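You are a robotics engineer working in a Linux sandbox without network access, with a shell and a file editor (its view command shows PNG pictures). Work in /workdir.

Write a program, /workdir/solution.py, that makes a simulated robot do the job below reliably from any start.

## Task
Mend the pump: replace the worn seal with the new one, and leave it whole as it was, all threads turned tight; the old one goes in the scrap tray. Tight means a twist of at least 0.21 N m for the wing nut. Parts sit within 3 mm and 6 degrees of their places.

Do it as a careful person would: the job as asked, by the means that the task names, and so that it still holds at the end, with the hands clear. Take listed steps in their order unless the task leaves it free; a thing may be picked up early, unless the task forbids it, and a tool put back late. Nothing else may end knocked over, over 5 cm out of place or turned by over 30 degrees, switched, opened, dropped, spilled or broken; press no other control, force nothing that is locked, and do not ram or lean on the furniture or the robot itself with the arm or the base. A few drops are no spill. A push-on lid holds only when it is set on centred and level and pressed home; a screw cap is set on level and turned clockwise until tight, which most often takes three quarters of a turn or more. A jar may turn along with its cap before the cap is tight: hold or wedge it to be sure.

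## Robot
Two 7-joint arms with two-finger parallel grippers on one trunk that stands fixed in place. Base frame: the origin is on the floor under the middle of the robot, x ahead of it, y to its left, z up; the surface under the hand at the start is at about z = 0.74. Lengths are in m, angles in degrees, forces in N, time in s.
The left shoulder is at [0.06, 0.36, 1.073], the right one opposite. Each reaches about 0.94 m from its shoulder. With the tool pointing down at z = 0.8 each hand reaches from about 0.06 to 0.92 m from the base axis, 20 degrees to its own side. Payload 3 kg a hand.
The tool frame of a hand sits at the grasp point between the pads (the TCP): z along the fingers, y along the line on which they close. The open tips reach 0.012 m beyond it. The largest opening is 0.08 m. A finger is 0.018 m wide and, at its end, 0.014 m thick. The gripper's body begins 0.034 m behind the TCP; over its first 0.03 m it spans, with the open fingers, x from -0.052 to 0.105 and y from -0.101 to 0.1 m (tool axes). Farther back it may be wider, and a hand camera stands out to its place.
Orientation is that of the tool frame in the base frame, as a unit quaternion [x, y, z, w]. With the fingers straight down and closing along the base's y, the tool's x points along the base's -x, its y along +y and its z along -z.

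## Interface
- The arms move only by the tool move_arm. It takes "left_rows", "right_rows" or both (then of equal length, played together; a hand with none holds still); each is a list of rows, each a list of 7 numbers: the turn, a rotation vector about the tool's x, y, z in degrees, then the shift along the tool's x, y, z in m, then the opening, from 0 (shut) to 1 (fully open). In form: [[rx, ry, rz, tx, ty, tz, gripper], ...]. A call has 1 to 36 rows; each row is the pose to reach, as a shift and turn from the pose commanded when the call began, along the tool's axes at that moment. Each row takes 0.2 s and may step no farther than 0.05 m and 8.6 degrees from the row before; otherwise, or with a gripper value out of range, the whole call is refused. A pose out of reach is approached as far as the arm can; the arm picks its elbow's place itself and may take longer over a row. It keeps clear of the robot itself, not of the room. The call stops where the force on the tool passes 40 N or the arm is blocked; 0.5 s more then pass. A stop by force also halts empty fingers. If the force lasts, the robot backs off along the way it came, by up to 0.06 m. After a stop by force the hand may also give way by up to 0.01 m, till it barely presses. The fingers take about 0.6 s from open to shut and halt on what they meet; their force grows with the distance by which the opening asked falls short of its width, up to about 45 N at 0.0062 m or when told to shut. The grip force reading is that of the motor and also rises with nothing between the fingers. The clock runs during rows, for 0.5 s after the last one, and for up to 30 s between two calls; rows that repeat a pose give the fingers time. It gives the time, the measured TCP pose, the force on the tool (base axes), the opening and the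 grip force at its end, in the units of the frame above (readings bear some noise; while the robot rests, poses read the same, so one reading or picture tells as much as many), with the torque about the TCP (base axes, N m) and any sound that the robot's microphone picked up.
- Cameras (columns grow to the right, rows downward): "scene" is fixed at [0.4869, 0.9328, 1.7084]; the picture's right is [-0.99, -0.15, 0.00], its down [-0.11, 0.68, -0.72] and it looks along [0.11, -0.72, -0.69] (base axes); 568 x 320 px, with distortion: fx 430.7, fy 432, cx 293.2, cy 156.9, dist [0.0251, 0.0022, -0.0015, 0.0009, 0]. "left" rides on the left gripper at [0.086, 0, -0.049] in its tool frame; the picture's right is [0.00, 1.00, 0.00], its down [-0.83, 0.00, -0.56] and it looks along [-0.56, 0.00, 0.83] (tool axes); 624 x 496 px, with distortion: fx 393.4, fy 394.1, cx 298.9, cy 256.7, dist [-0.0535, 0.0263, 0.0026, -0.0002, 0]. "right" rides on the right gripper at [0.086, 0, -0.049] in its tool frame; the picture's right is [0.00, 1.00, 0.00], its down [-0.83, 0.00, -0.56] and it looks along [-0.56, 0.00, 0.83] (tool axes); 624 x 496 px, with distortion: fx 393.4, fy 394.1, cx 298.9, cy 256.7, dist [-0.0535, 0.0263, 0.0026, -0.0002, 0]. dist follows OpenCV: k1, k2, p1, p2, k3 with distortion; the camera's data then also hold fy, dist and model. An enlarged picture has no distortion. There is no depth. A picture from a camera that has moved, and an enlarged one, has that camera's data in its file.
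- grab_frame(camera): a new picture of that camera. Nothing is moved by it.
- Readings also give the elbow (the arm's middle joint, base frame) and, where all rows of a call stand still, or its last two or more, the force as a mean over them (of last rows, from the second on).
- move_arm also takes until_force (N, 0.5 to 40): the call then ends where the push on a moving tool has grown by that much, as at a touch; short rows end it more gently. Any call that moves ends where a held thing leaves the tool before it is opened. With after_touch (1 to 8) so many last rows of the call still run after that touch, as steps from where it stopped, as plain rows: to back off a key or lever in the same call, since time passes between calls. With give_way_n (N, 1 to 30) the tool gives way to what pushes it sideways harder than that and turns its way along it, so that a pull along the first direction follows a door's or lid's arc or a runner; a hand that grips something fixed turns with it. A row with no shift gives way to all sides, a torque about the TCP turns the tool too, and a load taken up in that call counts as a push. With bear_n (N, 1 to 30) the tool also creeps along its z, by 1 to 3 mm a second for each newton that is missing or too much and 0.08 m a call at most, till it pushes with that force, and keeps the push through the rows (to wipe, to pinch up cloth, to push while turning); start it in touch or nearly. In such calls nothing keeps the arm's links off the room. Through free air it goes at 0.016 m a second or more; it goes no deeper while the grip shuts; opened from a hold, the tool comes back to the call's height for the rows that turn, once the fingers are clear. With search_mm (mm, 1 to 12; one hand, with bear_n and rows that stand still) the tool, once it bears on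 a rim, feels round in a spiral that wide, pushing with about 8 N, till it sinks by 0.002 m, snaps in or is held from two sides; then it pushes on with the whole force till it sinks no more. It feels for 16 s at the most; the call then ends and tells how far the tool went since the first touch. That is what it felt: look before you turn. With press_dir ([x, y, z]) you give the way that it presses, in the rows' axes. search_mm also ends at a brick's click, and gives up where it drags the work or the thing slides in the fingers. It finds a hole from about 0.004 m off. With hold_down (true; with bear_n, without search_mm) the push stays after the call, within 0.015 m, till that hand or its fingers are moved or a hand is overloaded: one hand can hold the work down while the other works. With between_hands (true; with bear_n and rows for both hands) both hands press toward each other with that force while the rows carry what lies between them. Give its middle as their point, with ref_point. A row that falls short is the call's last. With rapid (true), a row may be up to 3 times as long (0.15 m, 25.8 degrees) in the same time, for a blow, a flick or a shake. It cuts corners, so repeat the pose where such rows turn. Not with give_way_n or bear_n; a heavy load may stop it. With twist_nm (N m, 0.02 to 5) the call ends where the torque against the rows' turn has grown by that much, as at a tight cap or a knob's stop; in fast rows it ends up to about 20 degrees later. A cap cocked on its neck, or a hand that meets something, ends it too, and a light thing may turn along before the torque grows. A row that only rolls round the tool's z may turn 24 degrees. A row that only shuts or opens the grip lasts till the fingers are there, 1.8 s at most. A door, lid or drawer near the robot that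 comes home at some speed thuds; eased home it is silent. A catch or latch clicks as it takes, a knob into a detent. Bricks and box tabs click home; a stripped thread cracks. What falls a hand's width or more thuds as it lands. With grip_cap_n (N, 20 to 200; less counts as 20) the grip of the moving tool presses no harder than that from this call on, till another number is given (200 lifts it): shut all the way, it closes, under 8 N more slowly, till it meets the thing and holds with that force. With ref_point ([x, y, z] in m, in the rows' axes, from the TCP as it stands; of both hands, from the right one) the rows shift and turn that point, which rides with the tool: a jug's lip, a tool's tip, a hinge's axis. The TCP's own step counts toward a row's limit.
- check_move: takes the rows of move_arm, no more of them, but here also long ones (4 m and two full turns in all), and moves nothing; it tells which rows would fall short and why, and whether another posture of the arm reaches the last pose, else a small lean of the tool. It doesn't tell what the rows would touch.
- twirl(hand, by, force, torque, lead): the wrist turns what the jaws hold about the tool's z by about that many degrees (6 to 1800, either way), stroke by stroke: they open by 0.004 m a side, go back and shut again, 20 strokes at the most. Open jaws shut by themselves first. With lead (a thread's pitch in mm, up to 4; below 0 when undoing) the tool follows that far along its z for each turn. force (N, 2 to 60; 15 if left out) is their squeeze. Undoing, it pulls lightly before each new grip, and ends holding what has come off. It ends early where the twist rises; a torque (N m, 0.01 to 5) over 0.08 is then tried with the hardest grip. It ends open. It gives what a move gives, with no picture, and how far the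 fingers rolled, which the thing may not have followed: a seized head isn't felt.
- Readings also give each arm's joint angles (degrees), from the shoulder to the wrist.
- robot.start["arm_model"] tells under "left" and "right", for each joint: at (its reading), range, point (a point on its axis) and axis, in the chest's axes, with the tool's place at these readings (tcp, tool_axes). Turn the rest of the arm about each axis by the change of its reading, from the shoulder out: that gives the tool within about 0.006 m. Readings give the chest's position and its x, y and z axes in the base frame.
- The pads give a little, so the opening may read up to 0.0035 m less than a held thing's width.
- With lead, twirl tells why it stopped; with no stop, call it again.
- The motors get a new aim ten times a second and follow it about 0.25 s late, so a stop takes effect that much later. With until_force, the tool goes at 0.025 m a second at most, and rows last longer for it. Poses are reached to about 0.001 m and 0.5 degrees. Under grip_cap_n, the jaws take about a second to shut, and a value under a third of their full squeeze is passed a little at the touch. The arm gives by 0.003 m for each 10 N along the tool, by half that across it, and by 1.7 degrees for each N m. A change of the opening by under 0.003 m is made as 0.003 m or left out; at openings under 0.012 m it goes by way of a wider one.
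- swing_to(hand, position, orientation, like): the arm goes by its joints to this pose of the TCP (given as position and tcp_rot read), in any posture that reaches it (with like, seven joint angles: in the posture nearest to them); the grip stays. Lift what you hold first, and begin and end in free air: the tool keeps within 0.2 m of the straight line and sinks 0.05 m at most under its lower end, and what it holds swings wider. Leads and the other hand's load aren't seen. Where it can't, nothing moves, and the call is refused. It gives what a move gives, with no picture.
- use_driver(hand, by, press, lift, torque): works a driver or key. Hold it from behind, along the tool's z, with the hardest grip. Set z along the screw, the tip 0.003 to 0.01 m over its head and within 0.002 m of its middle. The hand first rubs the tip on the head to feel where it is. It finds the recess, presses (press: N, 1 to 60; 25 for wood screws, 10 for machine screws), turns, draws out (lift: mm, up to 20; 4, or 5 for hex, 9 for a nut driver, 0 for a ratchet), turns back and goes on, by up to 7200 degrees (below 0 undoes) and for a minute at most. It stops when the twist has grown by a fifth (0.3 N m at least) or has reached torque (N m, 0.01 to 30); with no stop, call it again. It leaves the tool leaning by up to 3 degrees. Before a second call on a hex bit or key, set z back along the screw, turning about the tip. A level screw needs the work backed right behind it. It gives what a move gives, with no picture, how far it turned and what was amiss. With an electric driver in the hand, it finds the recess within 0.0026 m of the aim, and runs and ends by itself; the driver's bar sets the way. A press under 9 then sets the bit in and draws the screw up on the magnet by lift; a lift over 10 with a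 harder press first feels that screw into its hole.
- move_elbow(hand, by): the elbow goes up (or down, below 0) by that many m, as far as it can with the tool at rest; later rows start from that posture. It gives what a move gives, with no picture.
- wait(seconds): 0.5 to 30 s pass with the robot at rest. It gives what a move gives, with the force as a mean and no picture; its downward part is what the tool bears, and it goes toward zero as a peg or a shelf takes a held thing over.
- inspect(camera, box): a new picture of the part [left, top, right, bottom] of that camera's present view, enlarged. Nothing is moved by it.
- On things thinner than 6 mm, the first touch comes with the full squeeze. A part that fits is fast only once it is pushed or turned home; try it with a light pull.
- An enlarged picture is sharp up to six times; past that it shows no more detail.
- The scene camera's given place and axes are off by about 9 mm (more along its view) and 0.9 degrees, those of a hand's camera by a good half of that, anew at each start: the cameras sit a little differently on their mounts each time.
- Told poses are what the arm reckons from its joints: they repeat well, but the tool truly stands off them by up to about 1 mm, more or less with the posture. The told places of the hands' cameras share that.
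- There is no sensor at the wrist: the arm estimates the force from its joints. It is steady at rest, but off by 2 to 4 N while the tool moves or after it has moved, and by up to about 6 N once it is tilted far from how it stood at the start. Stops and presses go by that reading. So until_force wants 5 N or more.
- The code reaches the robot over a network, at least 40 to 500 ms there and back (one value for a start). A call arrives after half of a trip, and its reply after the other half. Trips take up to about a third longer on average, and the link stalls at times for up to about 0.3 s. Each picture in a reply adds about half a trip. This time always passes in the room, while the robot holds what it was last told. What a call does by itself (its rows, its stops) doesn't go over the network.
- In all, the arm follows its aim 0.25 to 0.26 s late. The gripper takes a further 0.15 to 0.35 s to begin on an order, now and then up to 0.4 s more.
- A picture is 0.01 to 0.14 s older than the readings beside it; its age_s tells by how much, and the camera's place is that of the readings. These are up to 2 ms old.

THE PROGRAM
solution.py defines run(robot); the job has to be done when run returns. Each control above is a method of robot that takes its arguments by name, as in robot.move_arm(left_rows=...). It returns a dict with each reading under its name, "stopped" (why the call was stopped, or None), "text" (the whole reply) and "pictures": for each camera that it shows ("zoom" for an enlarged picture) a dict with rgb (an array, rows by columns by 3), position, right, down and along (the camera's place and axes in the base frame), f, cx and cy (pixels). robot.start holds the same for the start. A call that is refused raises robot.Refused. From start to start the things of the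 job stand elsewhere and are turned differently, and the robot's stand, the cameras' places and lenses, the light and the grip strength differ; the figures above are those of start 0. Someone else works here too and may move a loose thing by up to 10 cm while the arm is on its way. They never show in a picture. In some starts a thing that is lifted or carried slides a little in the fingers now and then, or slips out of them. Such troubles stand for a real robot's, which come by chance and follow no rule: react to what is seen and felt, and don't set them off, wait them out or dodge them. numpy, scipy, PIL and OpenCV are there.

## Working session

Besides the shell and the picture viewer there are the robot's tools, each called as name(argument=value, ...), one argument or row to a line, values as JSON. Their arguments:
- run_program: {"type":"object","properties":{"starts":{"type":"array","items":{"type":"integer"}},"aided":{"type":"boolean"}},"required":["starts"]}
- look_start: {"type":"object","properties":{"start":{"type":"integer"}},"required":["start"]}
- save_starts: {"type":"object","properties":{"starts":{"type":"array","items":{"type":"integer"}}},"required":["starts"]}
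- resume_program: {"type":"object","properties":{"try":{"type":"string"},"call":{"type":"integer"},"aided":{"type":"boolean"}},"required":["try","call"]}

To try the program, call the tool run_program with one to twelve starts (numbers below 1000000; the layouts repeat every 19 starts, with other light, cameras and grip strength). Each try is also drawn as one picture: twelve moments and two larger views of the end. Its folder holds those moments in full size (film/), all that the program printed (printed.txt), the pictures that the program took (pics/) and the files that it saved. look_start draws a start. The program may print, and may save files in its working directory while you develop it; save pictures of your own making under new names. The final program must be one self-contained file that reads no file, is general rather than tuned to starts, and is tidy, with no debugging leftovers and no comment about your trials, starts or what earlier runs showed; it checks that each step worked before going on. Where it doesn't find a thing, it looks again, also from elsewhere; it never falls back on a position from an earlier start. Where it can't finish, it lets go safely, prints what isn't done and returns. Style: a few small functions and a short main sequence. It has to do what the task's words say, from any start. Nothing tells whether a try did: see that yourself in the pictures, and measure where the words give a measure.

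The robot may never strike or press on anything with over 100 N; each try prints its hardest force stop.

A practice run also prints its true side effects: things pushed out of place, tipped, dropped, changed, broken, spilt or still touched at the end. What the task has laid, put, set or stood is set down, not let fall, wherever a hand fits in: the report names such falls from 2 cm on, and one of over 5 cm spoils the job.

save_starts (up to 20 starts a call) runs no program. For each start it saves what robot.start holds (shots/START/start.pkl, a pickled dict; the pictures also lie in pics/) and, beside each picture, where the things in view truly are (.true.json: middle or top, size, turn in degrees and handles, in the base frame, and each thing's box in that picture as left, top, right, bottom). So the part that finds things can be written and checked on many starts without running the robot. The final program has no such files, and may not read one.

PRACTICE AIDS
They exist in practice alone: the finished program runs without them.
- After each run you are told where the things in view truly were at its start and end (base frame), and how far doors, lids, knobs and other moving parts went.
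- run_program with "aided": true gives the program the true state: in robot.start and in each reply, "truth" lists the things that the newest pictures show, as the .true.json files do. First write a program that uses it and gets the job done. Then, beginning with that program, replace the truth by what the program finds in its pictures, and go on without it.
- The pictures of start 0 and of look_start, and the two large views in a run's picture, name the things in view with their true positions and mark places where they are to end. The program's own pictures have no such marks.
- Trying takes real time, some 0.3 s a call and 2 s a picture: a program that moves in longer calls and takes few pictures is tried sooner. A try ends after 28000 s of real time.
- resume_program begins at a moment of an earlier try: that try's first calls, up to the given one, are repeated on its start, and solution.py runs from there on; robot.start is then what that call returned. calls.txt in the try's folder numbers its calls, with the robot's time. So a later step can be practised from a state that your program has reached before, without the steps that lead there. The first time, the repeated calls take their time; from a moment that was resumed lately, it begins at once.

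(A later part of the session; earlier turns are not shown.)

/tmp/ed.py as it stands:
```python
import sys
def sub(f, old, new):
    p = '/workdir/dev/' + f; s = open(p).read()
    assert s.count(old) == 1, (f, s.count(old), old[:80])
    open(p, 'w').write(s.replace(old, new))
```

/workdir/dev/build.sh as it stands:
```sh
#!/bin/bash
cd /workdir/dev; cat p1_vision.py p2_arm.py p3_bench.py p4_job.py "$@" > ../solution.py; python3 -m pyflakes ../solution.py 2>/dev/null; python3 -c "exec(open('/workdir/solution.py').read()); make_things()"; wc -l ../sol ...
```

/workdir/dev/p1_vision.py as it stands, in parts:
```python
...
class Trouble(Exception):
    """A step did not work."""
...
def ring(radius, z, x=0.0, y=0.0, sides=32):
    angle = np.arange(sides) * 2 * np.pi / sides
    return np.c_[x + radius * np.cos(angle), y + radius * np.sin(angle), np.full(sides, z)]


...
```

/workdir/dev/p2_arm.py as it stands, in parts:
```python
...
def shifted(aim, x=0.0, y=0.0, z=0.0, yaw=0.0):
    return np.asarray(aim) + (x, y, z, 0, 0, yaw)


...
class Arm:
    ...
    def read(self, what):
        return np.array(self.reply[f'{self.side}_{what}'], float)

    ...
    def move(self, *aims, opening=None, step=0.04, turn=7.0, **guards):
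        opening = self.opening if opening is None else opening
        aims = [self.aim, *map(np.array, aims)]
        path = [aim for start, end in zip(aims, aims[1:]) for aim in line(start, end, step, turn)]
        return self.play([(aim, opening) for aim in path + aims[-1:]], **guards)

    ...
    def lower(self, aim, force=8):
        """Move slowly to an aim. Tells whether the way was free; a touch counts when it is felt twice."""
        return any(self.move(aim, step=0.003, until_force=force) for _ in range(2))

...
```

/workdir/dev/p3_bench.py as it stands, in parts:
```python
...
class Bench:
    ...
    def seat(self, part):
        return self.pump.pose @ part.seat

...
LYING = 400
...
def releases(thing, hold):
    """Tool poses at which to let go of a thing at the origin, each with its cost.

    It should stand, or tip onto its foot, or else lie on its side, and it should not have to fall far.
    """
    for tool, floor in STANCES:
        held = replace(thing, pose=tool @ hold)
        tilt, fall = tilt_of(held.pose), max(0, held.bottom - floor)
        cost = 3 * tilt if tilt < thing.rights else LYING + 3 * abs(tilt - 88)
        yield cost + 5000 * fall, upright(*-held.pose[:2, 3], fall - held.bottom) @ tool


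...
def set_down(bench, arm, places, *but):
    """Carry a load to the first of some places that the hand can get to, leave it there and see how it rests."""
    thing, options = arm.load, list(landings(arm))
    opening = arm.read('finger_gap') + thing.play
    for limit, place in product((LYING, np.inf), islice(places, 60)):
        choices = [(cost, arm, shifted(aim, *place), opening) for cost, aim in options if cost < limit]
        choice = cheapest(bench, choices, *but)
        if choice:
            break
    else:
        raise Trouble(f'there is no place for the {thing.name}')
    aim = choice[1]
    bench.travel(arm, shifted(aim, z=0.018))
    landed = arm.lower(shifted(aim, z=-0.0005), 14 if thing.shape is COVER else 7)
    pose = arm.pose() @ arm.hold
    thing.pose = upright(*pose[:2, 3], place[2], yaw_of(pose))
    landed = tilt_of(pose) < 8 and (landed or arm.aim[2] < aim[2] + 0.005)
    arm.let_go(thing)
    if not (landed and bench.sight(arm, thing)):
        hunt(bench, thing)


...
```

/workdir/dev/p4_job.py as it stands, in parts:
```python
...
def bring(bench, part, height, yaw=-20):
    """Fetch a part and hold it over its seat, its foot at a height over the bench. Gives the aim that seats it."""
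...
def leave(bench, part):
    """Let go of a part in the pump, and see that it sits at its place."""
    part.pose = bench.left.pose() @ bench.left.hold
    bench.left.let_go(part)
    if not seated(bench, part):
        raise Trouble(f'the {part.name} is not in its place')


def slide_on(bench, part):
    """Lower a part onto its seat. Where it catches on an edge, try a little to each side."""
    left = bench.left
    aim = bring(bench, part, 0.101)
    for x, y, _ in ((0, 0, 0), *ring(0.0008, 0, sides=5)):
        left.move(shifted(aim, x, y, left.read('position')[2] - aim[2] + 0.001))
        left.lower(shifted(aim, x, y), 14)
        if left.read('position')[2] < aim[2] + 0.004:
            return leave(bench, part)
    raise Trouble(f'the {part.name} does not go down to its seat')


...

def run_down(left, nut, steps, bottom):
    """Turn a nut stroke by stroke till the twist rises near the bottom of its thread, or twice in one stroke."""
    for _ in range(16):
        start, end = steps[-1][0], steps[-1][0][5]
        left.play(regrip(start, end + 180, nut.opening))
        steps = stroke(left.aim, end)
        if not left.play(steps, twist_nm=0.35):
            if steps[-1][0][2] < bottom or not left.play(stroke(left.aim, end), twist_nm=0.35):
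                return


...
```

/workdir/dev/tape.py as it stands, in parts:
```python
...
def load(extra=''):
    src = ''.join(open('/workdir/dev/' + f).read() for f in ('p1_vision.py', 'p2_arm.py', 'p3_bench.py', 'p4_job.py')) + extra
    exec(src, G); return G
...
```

```bash
cd /workdir/dev; cat > /tmp/e.py <<'EOF'
s=open('p4_job.py').read()
a=s.index('def slide_on(bench, part):'); b=s.index('def run_down(')
s=s[:a]+'''def ease_on(bench, part):
    """Lower a part onto its seat. Where it catches on an edge, try a little to each side, the near one first."""
    left = bench.left
    aim = bring(bench, part, 0.101)
    for x, y, _ in ((0, 0, 0), *-ring(0.0008, 0, sides=5)):
        left.move(shifted(aim, x, y, left.read('position')[2] - aim[2] + 0.001))
        left.lower(shifted(aim, x, y), 14)
        if left.read('position')[2] < aim[2] + 0.004:
            return
    raise Trouble(f'the {part.name} does not go down to its seat')


def slide_on(bench, part):
    ease_on(bench, part)
    leave(bench, part)


def press_on(bench, part):
    """Push a part onto its seat, harder and harder, till it is heard to snap home."""
    left = bench.left
    left.sounds = ''
    ease_on(bench, part)
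    aim = left.aim
    for depth in np.arange(0.004, 0.026, 0.0015):
        if 'snap' in left.sounds or not left.move(shifted(aim, z=-depth), step=0.002):
            break
    left.move(aim)
    if 'snap' not in left.sounds:
        raise Trouble(f'the {part.name} does not snap home')
    leave(bench, part)


'''+s[b:]
open('p4_job.py','w').write(s)
EOF
python3 /tmp/e.py
grep -E "found|inject|Trying|grasp retainer|Stopped" ../runs/050_start436/log.txt | cut -c1-200 | tail -40;  grep -E "found|inject|Trying|grasp retainer|Stopped" ../runs/050_start448/log.txt | cut -c1-200 | tail -30
```

```text
Trying again: the retainer cannot be taken as needed
found retainer [464. 211. 746.] tilt 179 in 17 calls 
    1182 grasp retainer [0.4639 0.2105 0.753 ] yaw -43.6 tilt 179 left [  0.4639   0.2107   0.7572   9.4004  38.8797 -13.5922] opening 0.0272
found retainer [464. 212. 746.] tilt 180 in 15 calls TRUE [0.464, 0.212, 0.746] yaw 142.0 tilt 180
    1209 grasp retainer [0.4641 0.2115 0.753 ] yaw -42.7 tilt 180 left [  0.4642   0.2116   0.7573   8.773   39.0261 -12.6694] opening 0.0271
found retainer [463. 211. 747.] tilt 179 in 17 calls TRUE [0.463, 0.211, 0.746] yaw 154.0 tilt 180
    1237 grasp retainer [0.4631 0.2113 0.7532] yaw -44.5 tilt 179 left [  0.4631   0.2114   0.7575  10.0059  38.7283 -14.4863] opening 0.0271
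found retainer [457. 210. 747.] tilt 180 in 12 calls TRUE [0.457, 0.21, 0.746] yaw 168.0 tilt 180
    1263 grasp retainer [0.457  0.2101 0.7533] yaw -43.5 tilt 180 left [  0.457    0.2102   0.7576   9.3204  38.899  -13.4744] opening 0.0271
found retainer [464. 207. 746.] tilt 179 in 12 calls TRUE [0.464, 0.207, 0.746] yaw 168.0 tilt 180
    1287 grasp retainer [0.4644 0.2072 0.7529] yaw -43.1 tilt 179 left [ 0.4645  0.2073  0.7572 -1.3077 39.9786  1.8735] opening 0.0272
found retainer [457. 210. 747.] tilt 179 in 14 calls 
    1312 grasp retainer [0.4575 0.2097 0.753 ] yaw -55.2 tilt 179 left [  0.4575   0.2098   0.7572   7.0592  39.3722 -10.1649] opening 0.0272
found retainer [461. 211. 747.] tilt 179 in 12 calls TRUE [0.462, 0.211, 0.746] yaw 176.0 tilt 180
    1338 grasp retainer [0.4615 0.2109 0.7537] yaw -64.6 tilt 179 left [  0.4615   0.2109   0.758   22.7419  32.906  -34.6491] opening 0.0271
found retainer [458. 211. 747.] tilt 180 in 13 calls 
    1363 grasp retainer [0.4579 0.2105 0.7532] yaw -43.2 tilt 180 left [  0.4579   0.2105   0.7575   9.1269  38.9448 -13.1895] opening 0.0271
found retainer [463. 204. 746.] tilt 179 in 15 calls TRUE [0.463, 0.205, 0.746] yaw -144.0 tilt 180
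Trying again: the retainer cannot be taken as needed
found retainer [463. 205. 746.] tilt 180 in 16 calls TRUE [0.463, 0.205, 0.746] yaw -144.0 tilt 180
    1406 grasp retainer [0.4631 0.2048 0.7526] yaw -42.8 tilt 180 left [  0.4631   0.2048   0.757   18.6318  35.3957 -27.7617] opening 0.0270
found retainer [462. 210. 747.] tilt 179 in 14 calls 
    1432 grasp retainer [0.4622 0.2102 0.7531] yaw -21.9 tilt 179 left [ 0.4622  0.2103  0.7574  4.8103 39.7097 -6.9069] opening 0.0271
found retainer [466. 210. 746.] tilt 179 in 16 calls TRUE [0.465, 0.21, 0.746] yaw -104.0 tilt 180
    1460 grasp retainer [0.4656 0.2102 0.7528] yaw -21.5 tilt 179 left [ 0.4656  0.2103  0.7571  4.5298 39.7427 -6.5024] opening 0.0271
Trying again: the retainer left the fingers
found retainer [511. 199. 748.] tilt 88 in 17 calls TRUE [0.51, 0.199, 0.749] yaw -109.0 tilt 86
    1490 grasp retainer [0.5166 0.1969 0.7476] yaw -111.7 tilt 88 left [  0.5106   0.1993   0.7547  -4.4445 -11.1466 -21.7386] opening 0.0270
found retainer [463. 211. 749.] tilt 90 in 14 calls TRUE [0.463, 0.21, 0.749] yaw -91.0 tilt 90
    1518 grasp retainer [0.4561 0.2106 0.7492] yaw -90.8 tilt 90 left [ 0.4626  0.2105  0.7575  0.5606 39.9961 -0.8031] opening 0.0270
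found retainer [442. 214. 747.] tilt 0 in 14 calls TRUE [0.442, 0.214, 0.747] yaw -138.0 tilt 0
    1546 grasp retainer [0.4417 0.2139 0.7401] yaw -149.4 tilt 0 left [  0.4417   0.2139   0.7546  -0.      -0.     -14.3873] opening 0.0270
inject wing nut 1 at row 9 of 19 [0.572 0.155 0.85 ] 
  1700 2799s l travel<bring n19 [0.5716 0.1548 0.8499] [-0.   0.3 60. ] F [-1.4, 0.7, 0.9] Tz -0.08 gap 0.0  injected
Trying again: the wing nut 1 left the fingers
found wing nut 1 [536. 153. 749.] tilt 0 in 30 calls TRUE [0.535, 0.153, 0.748] yaw -143.0 tilt 0
Trying again: the fingers missed the wing nut 1
found wing nut 1 [536. 153. 749.] tilt 0 in 29 calls TRUE [0.535, 0.153, 0.748] yaw -143.0 tilt 0
Trying again: the wing nut 1 sits askew in the fingers
found wing nut 1 [445. 149. 749.] tilt 0 in 19 calls TRUE [0.445, 0.149, 0.748] yaw -175.0 tilt 0
found wing nut 1 [550.  43. 746.] tilt 91 in 38 calls TRUE [0.55, 0.042, 0.746] yaw -110.0 tilt 90
found wing nut 1 [523.  32. 748.] tilt 0 in 15 calls TRUE [0.523, 0.031, 0.748] yaw -110.0 tilt 0
inject casing at row 1 of 20 [0.661 0.111 0.887] 
  230 680s l travel<set_down n20 [0.6607 0.1104 0.8873] [  0.    0.1 -19.8] F [-0.3, -0.9, -1.0] Tz 0.1 gap 0.0  injected
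Trying again: the casing left the fingers
found casing [721.  33. 845.] tilt 8 in 79 calls TRUE [0.721, 0.033, 0.845] yaw -90.0 tilt 8
inject retainer at row 1 of 16 [ 0.648 -0.004  0.818] thud
  332 824s l travel<set_down n16 [ 0.648  -0.0036  0.8185] [  0.    0.  -19.9] F [-1.6, 0.8, 0.3] Tz 0.11 gap 0.0  injected
Trying again: the retainer left the fingers
found retainer [546.  73. 746.] tilt 177 in 35 calls 
    369 grasp retainer [0.5463 0.0734 0.7523] yaw 2.4 tilt 177 left [ 0.5461  0.0731  0.7535  0.     -0.     62.4258] opening 0.0270
found retainer [496.  75. 747.] tilt 179 in 12 calls TRUE [0.496, 0.074, 0.746] yaw 31.0 tilt 180
inject new seal at row 8 of 14 [0.725 0.01  0.858] 
  430 992s l travel<bring n14 [0.7248 0.0094 0.8578] [  0.   0. -20.] F [-1.1, 0.9, -0.3] Tz 0.06 gap 0.0  injected
Trying again: the new seal left the fingers
found new seal [704.  57. 799.] tilt 1 in 113 calls TRUE [0.704, 0.056, 0.799] yaw 95.0 tilt 0
inject new seal at row 2 of 18 [0.625 0.    0.804] 
  554 1222s l travel<set_down n18 [0.6248 0.0001 0.8042] [  0.1  -0.  -49.7] F [-1.7, 1.6, -1.2] Tz 0.11 gap 0.0  injected
Trying again: the new seal left the fingers
found new seal [661.  28. 752.] tilt 1 in 31 calls TRUE [0.662, 0.027, 0.753] yaw 103.0 tilt 0
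inject impeller at row 5 of 18 [ 0.631 -0.004  0.823] 
  624 1343s l travel<bring n18 [ 0.6313 -0.0038  0.8236] [ -0.1   0.2 -16.1] F [-1.4, 1.1, -1.2] Tz -0.08 gap 0.0  injected
Trying again: the impeller left the fingers
found impeller [559. -12. 749.] tilt 0 in 39 calls TRUE [0.559, -0.013, 0.749] yaw -92.0 tilt 0
    681 grasp retainer [0.4961 0.0748 0.7531] yaw 133.3 tilt 179 left [  0.4962   0.0748   0.7574  11.4619  38.3226 -16.6514] opening 0.0270
inject retainer at row 9 of 15 [0.481 0.07  0.775] 
  690 1445s l travel<set_down n15 [0.482  0.0707 0.7749] [  0.1 -25.    0. ] F [-3.6, 1.5, 0.6] Tz -0.07 gap 0.0  injected
Trying again: the retainer left the fingers
found retainer [541.  68. 746.] tilt 0 in 15 calls TRUE [0.541, 0.067, 0.747] yaw 151.0 tilt 0
    707 grasp retainer [0.5411 0.0683 0.74  ] yaw 121.3 tilt 0 left [ 0.5411  0.0683  0.7545  0.     -0.     46.3104] opening 0.0270
```

```bash
cd /workdir/dev; cat > /tmp/e.py <<'EOF'
exec(open('/tmp/ed.py').read())
sub('p3_bench.py', '''    It should stand, or tip onto its foot, or else lie on its side, and it should not have to fall far.
''', '''    It should stand, or tip onto its foot, or else lie on its side and not on its head, and it should not fall far.
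''')
sub('p3_bench.py', '''        cost = 3 * tilt if tilt < thing.rights else LYING + 3 * abs(tilt - 88)
''', '''        cost = 3 * tilt if tilt < thing.rights else LYING * (1 + (tilt > 120)) + 3 * abs(tilt - 88)
''')
sub('p3_bench.py', '''product((LYING, np.inf), islice(places, 60))''', '''product((LYING, 2 * LYING, np.inf), islice(places, 60))''')
EOF
python3 /tmp/e.py; cat p[1-4]*.py | awk 'length>120'; ./build.sh p9_log.py
```

```text
1415 ../solution.py
```

run_program(
  starts=[450,451,452,453,454,455,456,457,458,459,460,461],
  aided=true,
)

```text
start 450: the program ran to its end; ended at 1009 s after 411 calls; force stops 0; side effects: none; picture: runs/055_start450/film.png
truly, at the start (base frame, m): new seal middle [0.609, 0.214, 0.747], turned 60.0 degrees; three eared casing middle [0.626, 0.06, 0.823], turned -90.0 degrees; wing nut middle [0.676, 0.06, 0.826], turned -90.0 degrees; wing nut middle [0.603, 0.106, 0.826], turned -90.0 degrees; wing nut middle [0.603, 0.014, 0.826], turned -90.0 degrees; scrap top [0.685, -0.19, 0.744], turned -90.0 degrees; scrap tray middle [0.685, -0.19, 0.751], turned -90.0 degrees; leaflet middle [0.851, 0.148, 0.873], turned -82.0 degrees
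truly, at the end (base frame, m): new seal middle [0.625, 0.06, 0.796], turned 70.0 degrees; three eared casing middle [0.626, 0.06, 0.823], turned -90.0 degrees; wing nut middle [0.676, 0.06, 0.826], turned -78.0 degrees; wing nut middle [0.603, 0.106, 0.826], turned 6.0 degrees; wing nut middle [0.603, 0.014, 0.826], turned 16.0 degrees; worn seal middle [0.687, -0.19, 0.751], turned -82.0 degrees; scrap top [0.685, -0.19, 0.744], turned -90.0 degrees
409 The pump is mended and the worn seal is in the tray.

start 451: the program ran to its end; ended at 990 s after 414 calls; force stops 0; side effects: none; picture: runs/055_start451/film.png
truly, at the start (base frame, m): new seal middle [0.607, 0.007, 0.747], turned 66.0 degrees; three eared casing middle [0.626, 0.16, 0.823], turned -90.0 degrees; impeller retainer middle [0.625, 0.16, 0.828], turned -90.0 degrees; wing nut middle [0.676, 0.16, 0.826], turned -90.0 degrees; wing nut middle [0.603, 0.206, 0.826], turned -90.0 degrees; wing nut middle [0.603, 0.114, 0.826], turned -90.0 degrees; scrap top [0.685, -0.09, 0.744], turned -90.0 degrees; scrap tray middle [0.685, -0.09, 0.751], turned -90.0 degrees; leaflet middle [0.902, 0.129, 0.873], turned -91.0 degrees
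truly, at the end (base frame, m): new seal middle [0.625, 0.16, 0.796], turned 76.0 degrees; three eared casing middle [0.626, 0.16, 0.823], turned -90.0 degrees; impeller retainer middle [0.625, 0.16, 0.828], turned -93.0 degrees; wing nut middle [0.676, 0.16, 0.826], turned -28.0 degrees; wing nut middle [0.603, 0.206, 0.826], turned 44.0 degrees; wing nut middle [0.603, 0.114, 0.826], turned 31.0 degrees; worn seal middle [0.687, -0.086, 0.751], turned -94.0 degrees; scrap top [0.685, -0.09, 0.744], turned -90.0 degrees
412 The pump is mended and the worn seal is in the tray.

start 452: the program ran to its end; ended at 1058 s after 423 calls; force stops 0; side effects: none; picture: runs/055_start452/film.png
truly, at the start (base frame, m): new seal middle [0.805, -0.002, 0.747], turned 128.0 degrees; three eared casing middle [0.726, 0.11, 0.823], turned -90.0 degrees; wing nut middle [0.776, 0.11, 0.826], turned -90.0 degrees; wing nut middle [0.703, 0.156, 0.826], turned -90.0 degrees; wing nut middle [0.703, 0.064, 0.826], turned -90.0 degrees; scrap top [0.785, -0.14, 0.744], turned -90.0 degrees; scrap tray middle [0.785, -0.14, 0.751], turned -90.0 degrees
truly, at the end (base frame, m): new seal middle [0.725, 0.109, 0.796], turned -72.0 degrees; three eared casing middle [0.727, 0.11, 0.823], turned -90.0 degrees; wing nut middle [0.776, 0.11, 0.826], turned -34.0 degrees; wing nut middle [0.703, 0.156, 0.826], turned 22.0 degrees; wing nut middle [0.703, 0.064, 0.826], turned 11.0 degrees; worn seal middle [0.786, -0.134, 0.751], turned -85.0 degrees; scrap top [0.785, -0.14, 0.744], turned -90.0 degrees
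421 The pump is mended and the worn seal is in the tray.

start 453: the program ran to its end; ended at 1067 s after 452 calls; force stops 0; side effects: none; picture: runs/055_start453/film.png
truly, at the start (base frame, m): new seal middle [0.719, -0.047, 0.747], turned -134.0 degrees; three eared casing middle [0.676, 0.11, 0.823], turned -90.0 degrees; wing nut middle [0.726, 0.11, 0.826], turned -90.0 degrees; wing nut middle [0.653, 0.156, 0.826], turned -90.0 degrees; wing nut middle [0.653, 0.064, 0.826], turned -90.0 degrees; scrap top [0.735, -0.14, 0.744], turned -90.0 degrees; scrap tray middle [0.735, -0.14, 0.751], turned -90.0 degrees
truly, at the end (base frame, m): new seal middle [0.675, 0.11, 0.796], turned -79.0 degrees; three eared casing middle [0.676, 0.11, 0.823], turned -89.0 degrees; wing nut middle [0.726, 0.11, 0.826], turned -36.0 degrees; wing nut middle [0.653, 0.156, 0.826], turned 41.0 degrees; wing nut middle [0.653, 0.064, 0.826], turned 34.0 degrees; worn seal middle [0.736, -0.139, 0.751], turned -93.0 degrees; scrap top [0.735, -0.14, 0.744], turned -90.0 degrees
219 Trying again: the impeller does not go down to its seat
240 found impeller [576. 310. 748.] tilt 0 in 15 calls TRUE [0.576, 0.31, 0.749] yaw -96.0 tilt 0
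450 The pump is mended and the worn seal is in the tray.

start 454: the program ran to its end; ended at 54 s after 26 calls; force stops 0; side effects: none; picture: runs/055_start454/film.png
truly, at the start (base frame, m): new seal middle [0.801, -0.073, 0.747], turned -151.0 degrees; three eared casing middle [0.776, 0.11, 0.823], turned -90.0 degrees; wing nut middle [0.826, 0.11, 0.826], turned -90.0 degrees; wing nut middle [0.753, 0.156, 0.826], turned -90.0 degrees; wing nut middle [0.753, 0.064, 0.826], turned -90.0 degrees; scrap top [0.69, -0.092, 0.744], turned -100.0 degrees; scrap tray middle [0.69, -0.092, 0.751], turned -100.0 degrees
truly, at the end (base frame, m): new seal middle [0.801, -0.073, 0.747], turned -151.0 degrees; three eared casing middle [0.776, 0.11, 0.823], turned -90.0 degrees; wing nut middle [0.826, 0.11, 0.826], turned -90.0 degrees; wing nut middle [0.753, 0.156, 0.826], turned -90.0 degrees; wing nut middle [0.753, 0.064, 0.826], turned -90.0 degrees; scrap top [0.69, -0.092, 0.744], turned -100.0 degrees
24 Stopped because the left hand did not get to its aim: out of reach. Not done: remove wing nut 1; remove wing nut 2; remove wing nut 3; remove casing; remove retainer; remove impeller; scrap worn seal; slide_on new seal; slide_on impeller; press_on retainer; slide_on casing; screw_on wing nut 3; screw_on wing nut 2; screw_on wing nut 1

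start 455: the program ran to its end; ended at 1159 s after 414 calls; force stops 0; side effects: none; picture: runs/055_start455/film.png
truly, at the start (base frame, m): new seal middle [0.712, 0.161, 0.747], turned -147.0 degrees; three eared casing middle [0.626, 0.11, 0.823], turned -90.0 degrees; impeller retainer middle [0.625, 0.11, 0.828], turned -90.0 degrees; wing nut middle [0.676, 0.11, 0.826], turned -90.0 degrees; wing nut middle [0.603, 0.156, 0.826], turned -90.0 degrees; wing nut middle [0.603, 0.064, 0.826], turned -90.0 degrees; scrap top [0.6, -0.091, 0.744], turned 92.0 degrees; scrap tray middle [0.6, -0.091, 0.751], turned 92.0 degrees; leaflet middle [0.88, 0.183, 0.873], turned -80.0 degrees
truly, at the end (base frame, m): new seal middle [0.625, 0.11, 0.796], turned -169.0 degrees; three eared casing middle [0.626, 0.11, 0.823], turned -90.0 degrees; impeller retainer middle [0.625, 0.11, 0.828], turned -94.0 degrees; wing nut middle [0.676, 0.11, 0.826], turned -37.0 degrees; wing nut middle [0.603, 0.156, 0.826], turned 47.0 degrees; wing nut middle [0.603, 0.064, 0.826], turned 22.0 degrees; worn seal middle [0.603, -0.094, 0.751], turned -102.0 degrees; scrap top [0.6, -0.091, 0.744], turned 92.0 degrees
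412 The pump is mended and the worn seal is in the tray.

start 456: the program ran to its end; ended at 1848 s after 1134 calls; force stops 0; side effects: none; picture: runs/055_start456/film.png
truly, at the start (base frame, m): new seal middle [0.571, -0.064, 0.747], turned 117.0 degrees; three eared casing middle [0.676, 0.16, 0.823], turned -90.0 degrees; wing nut middle [0.726, 0.16, 0.826], turned -90.0 degrees; wing nut middle [0.653, 0.206, 0.826], turned -90.0 degrees; wing nut middle [0.653, 0.114, 0.826], turned -90.0 degrees; scrap top [0.723, 0.007, 0.744], turned -88.0 degrees; scrap tray middle [0.723, 0.007, 0.751], turned -88.0 degrees
truly, at the end (base frame, m): new seal middle [0.571, -0.064, 0.747], turned 117.0 degrees; vaned impeller middle [0.621, 0.142, 0.775], turned -72.0 degrees; three eared casing middle [0.496, 0.4, 0.771], turned -91.0 degrees; impeller retainer middle [0.494, 0.06, 0.747], turned -89.0 degrees; wing nut middle [0.655, 0.34, 0.748], turned -20.0 degrees; wing nut middle [0.495, 0.2, 0.748], turned -20.0 degrees; wing nut middle [0.494, 0.12, 0.748], turned -20.0 degrees; worn seal middle [0.675, 0.16, 0.796], turned -92.0 degrees; scrap top [0.723, 0.007, 0.744], turned -88.0 degrees
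155 Trying again: the impeller left the fingers
1132 Stopped because the impeller is nowhere to be seen. Not done: remove impeller; scrap worn seal; slide_on new seal; slide_on impeller; press_on retainer; slide_on casing; screw_on wing nut 3; screw_on wing nut 2; screw_on wing nut 1

start 457: the program ran to its end; ended at 1021 s after 396 calls; force stops 0; side effects: none; picture: runs/055_start457/film.png
truly, at the start (base frame, m): new seal middle [0.744, 0.272, 0.747], turned 35.0 degrees; three eared casing middle [0.776, 0.16, 0.823], turned -90.0 degrees; wing nut middle [0.826, 0.16, 0.826], turned -90.0 degrees; wing nut middle [0.753, 0.206, 0.826], turned -90.0 degrees; wing nut middle [0.753, 0.114, 0.826], turned -90.0 degrees; scrap top [0.673, 0.028, 0.744], turned -44.0 degrees; scrap tray middle [0.673, 0.028, 0.751], turned -44.0 degrees
truly, at the end (base frame, m): new seal middle [0.775, 0.16, 0.796], turned -45.0 degrees; three eared casing middle [0.776, 0.16, 0.823], turned -90.0 degrees; wing nut middle [0.826, 0.16, 0.826], turned -30.0 degrees; wing nut middle [0.753, 0.206, 0.826], turned 39.0 degrees; wing nut middle [0.753, 0.114, 0.826], turned 31.0 degrees; worn seal middle [0.674, 0.029, 0.751], turned -76.0 degrees; scrap top [0.673, 0.028, 0.744], turned -44.0 degrees
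394 The pump is mended and the worn seal is in the tray.

start 458: the program ran to its end; ended at 1004 s after 393 calls; force stops 0; side effects: none; picture: runs/055_start458/film.png
truly, at the start (base frame, m): new seal middle [0.735, 0.166, 0.747], turned -3.0 degrees; three eared casing middle [0.626, 0.21, 0.823], turned -90.0 degrees; impeller retainer middle [0.625, 0.21, 0.828], turned -90.0 degrees; wing nut middle [0.676, 0.21, 0.826], turned -90.0 degrees; wing nut middle [0.603, 0.256, 0.826], turned -90.0 degrees; wing nut middle [0.603, 0.164, 0.826], turned -90.0 degrees; scrap top [0.685, -0.04, 0.744], turned -90.0 degrees; scrap tray middle [0.685, -0.04, 0.751], turned -90.0 degrees
truly, at the end (base frame, m): new seal middle [0.625, 0.21, 0.796], turned -41.0 degrees; three eared casing middle [0.626, 0.21, 0.823], turned -90.0 degrees; impeller retainer middle [0.625, 0.21, 0.828], turned -94.0 degrees; wing nut middle [0.676, 0.21, 0.826], turned -32.0 degrees; wing nut middle [0.603, 0.256, 0.826], turned 41.0 degrees; wing nut middle [0.603, 0.164, 0.826], turned 33.0 degrees; worn seal middle [0.687, -0.039, 0.751], turned -97.0 degrees; scrap top [0.685, -0.04, 0.744], turned -90.0 degrees
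391 The pump is mended and the worn seal is in the tray.

start 459: the program ran to its end; ended at 1126 s after 421 calls; force stops 0; side effects: none; picture: runs/055_start459/film.png
truly, at the start (base frame, m): new seal middle [0.814, 0.094, 0.747], turned 124.0 degrees; three eared casing middle [0.676, 0.11, 0.823], turned -90.0 degrees; impeller retainer middle [0.675, 0.11, 0.828], turned -90.0 degrees; wing nut middle [0.726, 0.11, 0.826], turned -90.0 degrees; wing nut middle [0.653, 0.156, 0.826], turned -90.0 degrees; wing nut middle [0.653, 0.064, 0.826], turned -90.0 degrees; scrap top [0.57, -0.021, 0.744], turned -33.0 degrees; scrap tray middle [0.57, -0.021, 0.751], turned -33.0 degrees
truly, at the end (base frame, m): new seal middle [0.675, 0.11, 0.796], turned 75.0 degrees; three eared casing middle [0.676, 0.11, 0.823], turned -90.0 degrees; impeller retainer middle [0.675, 0.11, 0.828], turned -94.0 degrees; wing nut middle [0.726, 0.11, 0.826], turned -42.0 degrees; wing nut middle [0.653, 0.156, 0.826], turned 39.0 degrees; wing nut middle [0.653, 0.064, 0.826], turned 20.0 degrees; worn seal middle [0.571, -0.021, 0.751], turned -102.0 degrees; scrap top [0.57, -0.021, 0.744], turned -33.0 degrees
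235 Trying again: the casing is not where it was
244 found casing [568. 289. 771.] tilt 0 in 9 calls TRUE [0.568, 0.289, 0.771] yaw -90.0 tilt 0
419 The pump is mended and the worn seal is in the tray.

start 460: the program ran to its end; ended at 998 s after 434 calls; force stops 0; side effects: none; picture: runs/055_start460/film.png
truly, at the start (base frame, m): new seal middle [0.691, -0.028, 0.747], turned 32.0 degrees; three eared casing middle [0.676, 0.16, 0.823], turned -90.0 degrees; wing nut middle [0.726, 0.16, 0.826], turned -90.0 degrees; wing nut middle [0.653, 0.206, 0.826], turned -90.0 degrees; wing nut middle [0.653, 0.114, 0.826], turned -90.0 degrees; scrap top [0.548, 0.119, 0.744], turned 92.0 degrees; scrap tray middle [0.548, 0.119, 0.751], turned 92.0 degrees
truly, at the end (base frame, m): new seal middle [0.675, 0.16, 0.796], turned 27.0 degrees; three eared casing middle [0.676, 0.16, 0.823], turned -89.0 degrees; wing nut middle [0.726, 0.16, 0.826], turned -35.0 degrees; wing nut middle [0.653, 0.206, 0.826], turned 42.0 degrees; wing nut middle [0.653, 0.114, 0.826], turned 26.0 degrees; worn seal middle [0.549, 0.117, 0.751], turned -89.0 degrees; scrap top [0.548, 0.119, 0.744], turned 92.0 degrees
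186 Trying again: the impeller is not where it was
221 found impeller [425. 220. 749.] tilt 0 in 35 calls TRUE [0.425, 0.22, 0.749] yaw -91.0 tilt 0
432 The pump is mended and the worn seal is in the tray.

start 461: the program ran to its end; ended at 941 s after 391 calls; force stops 0; side effects: none; picture: runs/055_start461/film.png
truly, at the start (base frame, m): new seal middle [0.511, 0.159, 0.747], turned 53.0 degrees; three eared casing middle [0.626, 0.21, 0.823], turned -90.0 degrees; wing nut middle [0.676, 0.21, 0.826], turned -90.0 degrees; wing nut middle [0.603, 0.256, 0.826], turned -90.0 degrees; wing nut middle [0.603, 0.164, 0.826], turned -90.0 degrees; scrap top [0.62, -0.009, 0.744], turned 46.0 degrees; scrap tray middle [0.62, -0.009, 0.751], turned 46.0 degrees
truly, at the end (base frame, m): new seal middle [0.625, 0.21, 0.796], turned 48.0 degrees; three eared casing middle [0.627, 0.21, 0.823], turned -90.0 degrees; wing nut middle [0.676, 0.21, 0.826], turned -32.0 degrees; wing nut middle [0.603, 0.256, 0.826], turned 44.0 degrees; wing nut middle [0.603, 0.164, 0.826], turned 43.0 degrees; worn seal middle [0.622, -0.006, 0.751], turned -88.0 degrees; scrap top [0.62, -0.009, 0.744], turned 46.0 degrees
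389 The pump is mended and the worn seal is in the tray.
```

```bash
cd /workdir/runs; cut -c1-220 055_start454/log.txt; echo; echo == 453; grep -n -B22 -A3 "does not go down" 055_start453/log.txt | cut -c1-200; echo == 450; grep -E "tighten" 055_start450/log.txt | cut -c1-170
```

```text
  1 3s r travel<travel n10 [ 0.3598 -0.4197  1.0801] [-0.1  0.   0. ] F [-0.9, 2.2, 1.3] Tz -0.05 gap 0.0801  
  2 5s l travel<find_pump n8 [0.3797 0.3002 1.0999] [0. 0. 0.] F [-0.6, -1.4, -0.1] Tz 0.04 gap 0.0801  
  4 8s l travel<find_pump n11 [ 0.3797 -0.0004  1.1002] [0. 0. 0.] F [-0.7, 0.4, -1.0] Tz -0.08 gap 0.0801  
  6 11s l travel<find_pump n8 [0.5401 0.1002 1.0999] [0. 0. 0.] F [-0.2, 0.2, 0.3] Tz 0.02 gap 0.0801  
  8 17s l calibrate_left<survey n13 [ 0.7305 -0.0284  1.0807] [-0.1 -0.1  0. ] F [0.6, -0.5, 0.0] Tz -0.12 gap 0.0801  
  10 19s l calibrate_left<survey n8 [0.7298 0.2319 1.0804] [-0.1  0.   0. ] F [-0.1, -1.4, -0.9] Tz 0.09 gap 0.0801  
  12 23s l calibrate_left<survey n11 [0.7603 0.1312 0.9605] [ 0.2  0.1 70. ] F [-1.4, -0.8, -0.5] Tz -0.06 gap 0.0801  
  14 26s l calibrate_left<survey n11 [0.7503 0.1013 0.9599] [-0.1  0.1  0.1] F [-0.7, -0.4, 1.0] Tz -0.08 gap 0.0801  
  16 30s l calibrate_left<survey n13 [0.7906 0.0721 0.9603] [  0.2   0.  -80.2] F [1.0, 1.2, 0.1] Tz -0.09 gap 0.0801  
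  18 33s l calibrate_left<survey n14 [0.7903 0.1018 0.9705] [  -0.     0.1 -170.1] F [0.3, 0.6, 0.1] Tz -0.13 gap 0.0801  
  20 36s l calibrate_left<survey n10 [0.7902 0.102  0.9198] [   0.2    0.3 -110. ] F [-0.7, -2.6, -0.3] Tz 0.07 gap 0.0801  
  22 42s l calibrate_left<survey n20 [0.79   0.1016 0.9201] [-0.2 -0.2 20. ] F [-0.1, 0.3, 0.8] Tz -0.01 gap 0.0801  
    23 calib [ 0.9821 -0.0388  0.74  ] yaw -12.4 tilt 0 mount [-19.9459 -13.3463   6.8712] [-0.2716  0.5354 -0.5053] [0.08 0.04 0.   0.05 0.05 0.   0.04 0.07] 
  24 48s l feel_height<calibrate_left n2 [0.7825 0.0959 0.8988] [ 0.  0. 20.] F [-0.7, -0.6, -1.5] Tz -0.09 gap 0.0219  
Stopped because the left hand did not get to its aim: out of reach. Not done: remove wing nut 1; remove wing nut 2; remove wing nut 3; remove casing; remove retainer; remove impeller; scrap worn seal; slide_on new seal; 
  25 52s l travel<withdraw n18 [0.3599 0.4196 1.0794] [-0.1 -0.1  0.1] F [-1.0, -0.3, 0.5] Tz -0.11 gap 0.0219  
  26 54s r travel<withdraw n4 [ 0.3606 -0.4202  1.08  ] [-0.1  0.   0. ] F [-0.1, 0.4, 1.7] Tz -0.12 gap 0.0801  

== 453
201-  199 547s l settle<take n2 [0.575  0.3107 0.7826] [ -0.   -0.1 -17.2] F [-1.3, 0.0, -0.4] Tz 0.06 gap 0.0274  
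202-  200 swing err [ 0.3  0.3 -0.3] 
203-  201 550s l lower<take n9 [0.5754 0.3104 0.7615] [ -0.   -0.2 -17.2] F [-0.8, 0.0, -1.2] Tz 0.04 gap 0.0274  
204-  202 552s l grip<take n2 [0.5755 0.3105 0.7615] [  0.1  -0.2 -17.2] F [-0.4, 0.3, -1.1] Tz 0.03 gap 0.018  
205-  203 553s l pick<fetch n3 [0.5748 0.3104 0.7862] [ -0.   -0.2 -17.2] F [-1.4, -1.1, -0.2] Tz -0.03 gap 0.018  
206-  204 556s l travel<bring n15 [0.6743 0.11   0.8619] [ -0.3  -0.2 -15.1] F [-1.1, 0.3, -1.4] Tz -0.11 gap 0.018  
207-    205 held impeller agree 0.62 [-0.      0.0001  0.0219] yaw 165.0 tilt 180 TRUE [0.674, 0.11, 0.85] yaw -90.0 tilt 0
208-    205 hold changed [ 0.02  0.09 -0.36] yaw 0.0
209-  206 558s l settle<bring n2 [0.6743 0.1099 0.8626] [ -0.3  -0.2 -15.1] F [-1.0, 0.5, -1.3] Tz -0.1 gap 0.018  
210-  207 swing err [-0.   0.4 -0.1] 
211-  208 560s l ease_on<slide_on n2 [0.6747 0.1099 0.8634] [ -0.3  -0.2 -15.1] F [-1.5, -0.2, -0.7] Tz 0.01 gap 0.018  
212-  209 563s l lower<ease_on n14 [0.6751 0.1098 0.8286] [ -0.3  -0.3 -15.1] F [-3.7, -0.4, 8.5] Tz 0.17 gap 0.0177  
213-  210 564s l ease_on<slide_on n2 [0.6744 0.1099 0.8287] [ -0.2  -0.3 -15.1] F [2.0, -1.7, -1.3] Tz 0.13 gap 0.0177  
214-  211 565s l lower<ease_on n3 [0.6745 0.1098 0.8285] [ -0.   -0.3 -15.1] F [-1.3, 0.3, 8.6] Tz 0.13 gap 0.0177  
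215-  212 566s l ease_on<slide_on n2 [0.6744 0.1098 0.8287] [ -0.1  -0.2 -15.1] F [1.7, -0.6, -0.9] Tz 0.1 gap 0.0177  
216-  213 568s l lower<ease_on n3 [0.6747 0.1095 0.8285] [ -0.1  -0.2 -15.1] F [-3.8, 0.2, 9.4] Tz 0.03 gap 0.0177  
217-  214 569s l ease_on<slide_on n2 [0.6747 0.1096 0.8289] [ -0.3  -0.2 -15.2] F [-0.4, -1.0, -0.3] Tz 0.01 gap 0.0177  
218-  215 570s l lower<ease_on n3 [0.6749 0.1095 0.8285] [ -0.2  -0.3 -15.2] F [-4.1, 0.2, 9.1] Tz 0.04 gap 0.0177  
219-  216 571s l ease_on<slide_on n2 [0.6752 0.1098 0.8289] [ -0.2  -0.1 -15.2] F [-2.4, -1.8, 0.0] Tz -0.04 gap 0.0177  
220-  217 572s l lower<ease_on n3 [0.6751 0.1098 0.8285] [ -0.3  -0.2 -15.2] F [-5.1, -0.4, 8.7] Tz -0.09 gap 0.0177  
221-  218 573s l ease_on<slide_on n2 [0.6747 0.1101 0.8289] [ -0.3  -0.2 -15.2] F [-0.1, -3.3, -0.6] Tz -0.08 gap 0.0177  
222-  219 574s l lower<ease_on n3 [0.675  0.1101 0.8285] [ -0.3  -0.2 -15.2] F [-1.3, -3.2, 8.1] Tz -0.04 gap 0.0177  
223:Trying again: the impeller does not go down to its seat
224-  220 579s l travel<set_down n17 [0.5744 0.31   0.7791] [  0.3  -0.1 -19.9] F [-0.5, -1.4, -0.2] Tz 0.06 gap 0.0177  
225-  221 581s l lower<set_down n8 [0.5754 0.3099 0.7659] [  0.2  -0.  -19.9] F [-0.8, 0.3, 0.5] Tz -0.04 gap 0.0177  stopped in row 8 (left hand): the force on the tool changed by as much as was aske
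226-  222 582s l lower<set_down n3 [0.5754 0.3099 0.7659] [  0.3  -0.1 -19.9] F [-0.9, 0.6, 0.8] Tz -0.02 gap 0.0177  stopped in row 2 (left hand): the force on the tool changed by as much as was aske
== 450
  298 747s l settle<tighten n2 [0.6755 0.0594 0.8604] [ -0.2   0.3 -60.7] F [0.2, 0.9, 0.8] Tz -0.06 gap 0.0171  
  300 750s l lower<tighten n8 [0.6753 0.0586 0.8404] [  0.1   0.1 -61.1] F [1.1, -0.2, 2.8] Tz 0.02 gap 0.0171  
  301 751s l grip<tighten n2 [0.6757 0.0589 0.8405] [ -0.    0.2 -61.2] F [1.8, -0.3, 2.6] Tz -0.07 gap 0.0019  
  302 752s l tighten<screw_on n2 [0.6756 0.0588 0.8405] [ -0.1   0.1 -65.3] F [-0.4, 0.5, 2.4] Tz 0.46 gap 0.0019  
  303 753s l tighten<screw_on n2 [0.6756 0.0588 0.8405] [ -0.1   0.1 -70.3] F [0.9, -0.7, 1.4] Tz 0.47 gap 0.0021  
  304 754s l tighten<screw_on n2 [0.6755 0.0588 0.8406] [ -0.3   0.  -75. ] F [0.6, -1.1, 1.2] Tz 0.54 gap 0.0021  
  305 755s l tighten<screw_on n2 [0.6755 0.0588 0.8406] [ -0.2   0.1 -80. ] F [-0.5, -1.0, 1.4] Tz 0.6 gap 0.0022  
  307 758s l let_go<tighten n3 [0.6755 0.0594 0.8902] [ -0.2   0.1 -81.1] F [0.5, 0.0, 1.2] Tz -0.03 gap 0.0162  
  349 869s l settle<tighten n2 [0.6032 0.014  0.8599] [ 0.   0.  28.2] F [0.2, 0.0, 0.3] Tz 0.09 gap 0.0161  
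  351 872s l lower<tighten n8 [0.6032 0.0135 0.8404] [ 0.   0.  28.8] F [1.2, 0.5, 1.2] Tz 0.07 gap 0.0161  
  352 873s l grip<tighten n2 [0.6032 0.0134 0.8405] [ 0.   0.  28.8] F [0.8, 0.6, 1.7] Tz 0.02 gap 0.0019  
  353 874s l tighten<screw_on n2 [0.6032 0.0134 0.8405] [ 0.  -0.1 24.5] F [1.6, -0.2, 0.7] Tz 0.47 gap 0.0021  
  354 876s l tighten<screw_on n2 [0.6032 0.0134 0.8405] [ 0.  -0.1 19.5] F [-0.3, -1.6, 0.9] Tz 0.54 gap 0.0021  
  355 876s l tighten<screw_on n2 [0.6032 0.0133 0.8406] [ 0.  -0.1 14.7] F [0.1, -0.8, 0.6] Tz 0.65 gap 0.0022  
  357 879s l let_go<tighten n3 [0.6031 0.0139 0.8901] [ 0.  -0.1 13.7] F [1.4, -0.7, -0.2] Tz -0.03 gap 0.0161  
  399 990s l settle<tighten n2 [0.6026 0.1055 0.8608] [-0.2 -0.2 23.4] F [0.7, -0.6, 1.3] Tz -0.01 gap 0.0161  
  401 993s l lower<tighten n8 [0.6031 0.1059 0.8407] [-0.2 -0.2 23.5] F [1.2, 0.1, 1.4] Tz -0.06 gap 0.0161  
  402 994s l grip<tighten n2 [0.6031 0.1059 0.84  ] [-0.   0.1 23.3] F [1.8, -0.1, 1.3] Tz -0.11 gap 0.0021  
  403 996s l tighten<screw_on n2 [0.6031 0.1059 0.84  ] [-0.   0.1 18.9] F [2.1, 0.0, 1.3] Tz 0.35 gap 0.0021  
  404 997s l tighten<screw_on n2 [0.6031 0.1059 0.84  ] [-0.1  0.2 14. ] F [1.0, 0.3, 1.8] Tz 0.37 gap 0.0021  
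  405 998s l tighten<screw_on n2 [0.6031 0.1059 0.84  ] [-0.2  0.1  9.2] F [0.3, -0.6, 1.5] Tz 0.53 gap 0.0022  
  406 999s l tighten<screw_on n2 [0.6031 0.1059 0.8401] [-0.2  0.2  4.7] F [0.1, -0.5, 1.1] Tz 0.57 gap 0.0022  
  408 1003s l let_go<tighten n3 [0.6029 0.1063 0.8908] [0.2 0.  3.6] F [1.5, -0.9, 0.3] Tz -0.03 gap 0.0162  
```

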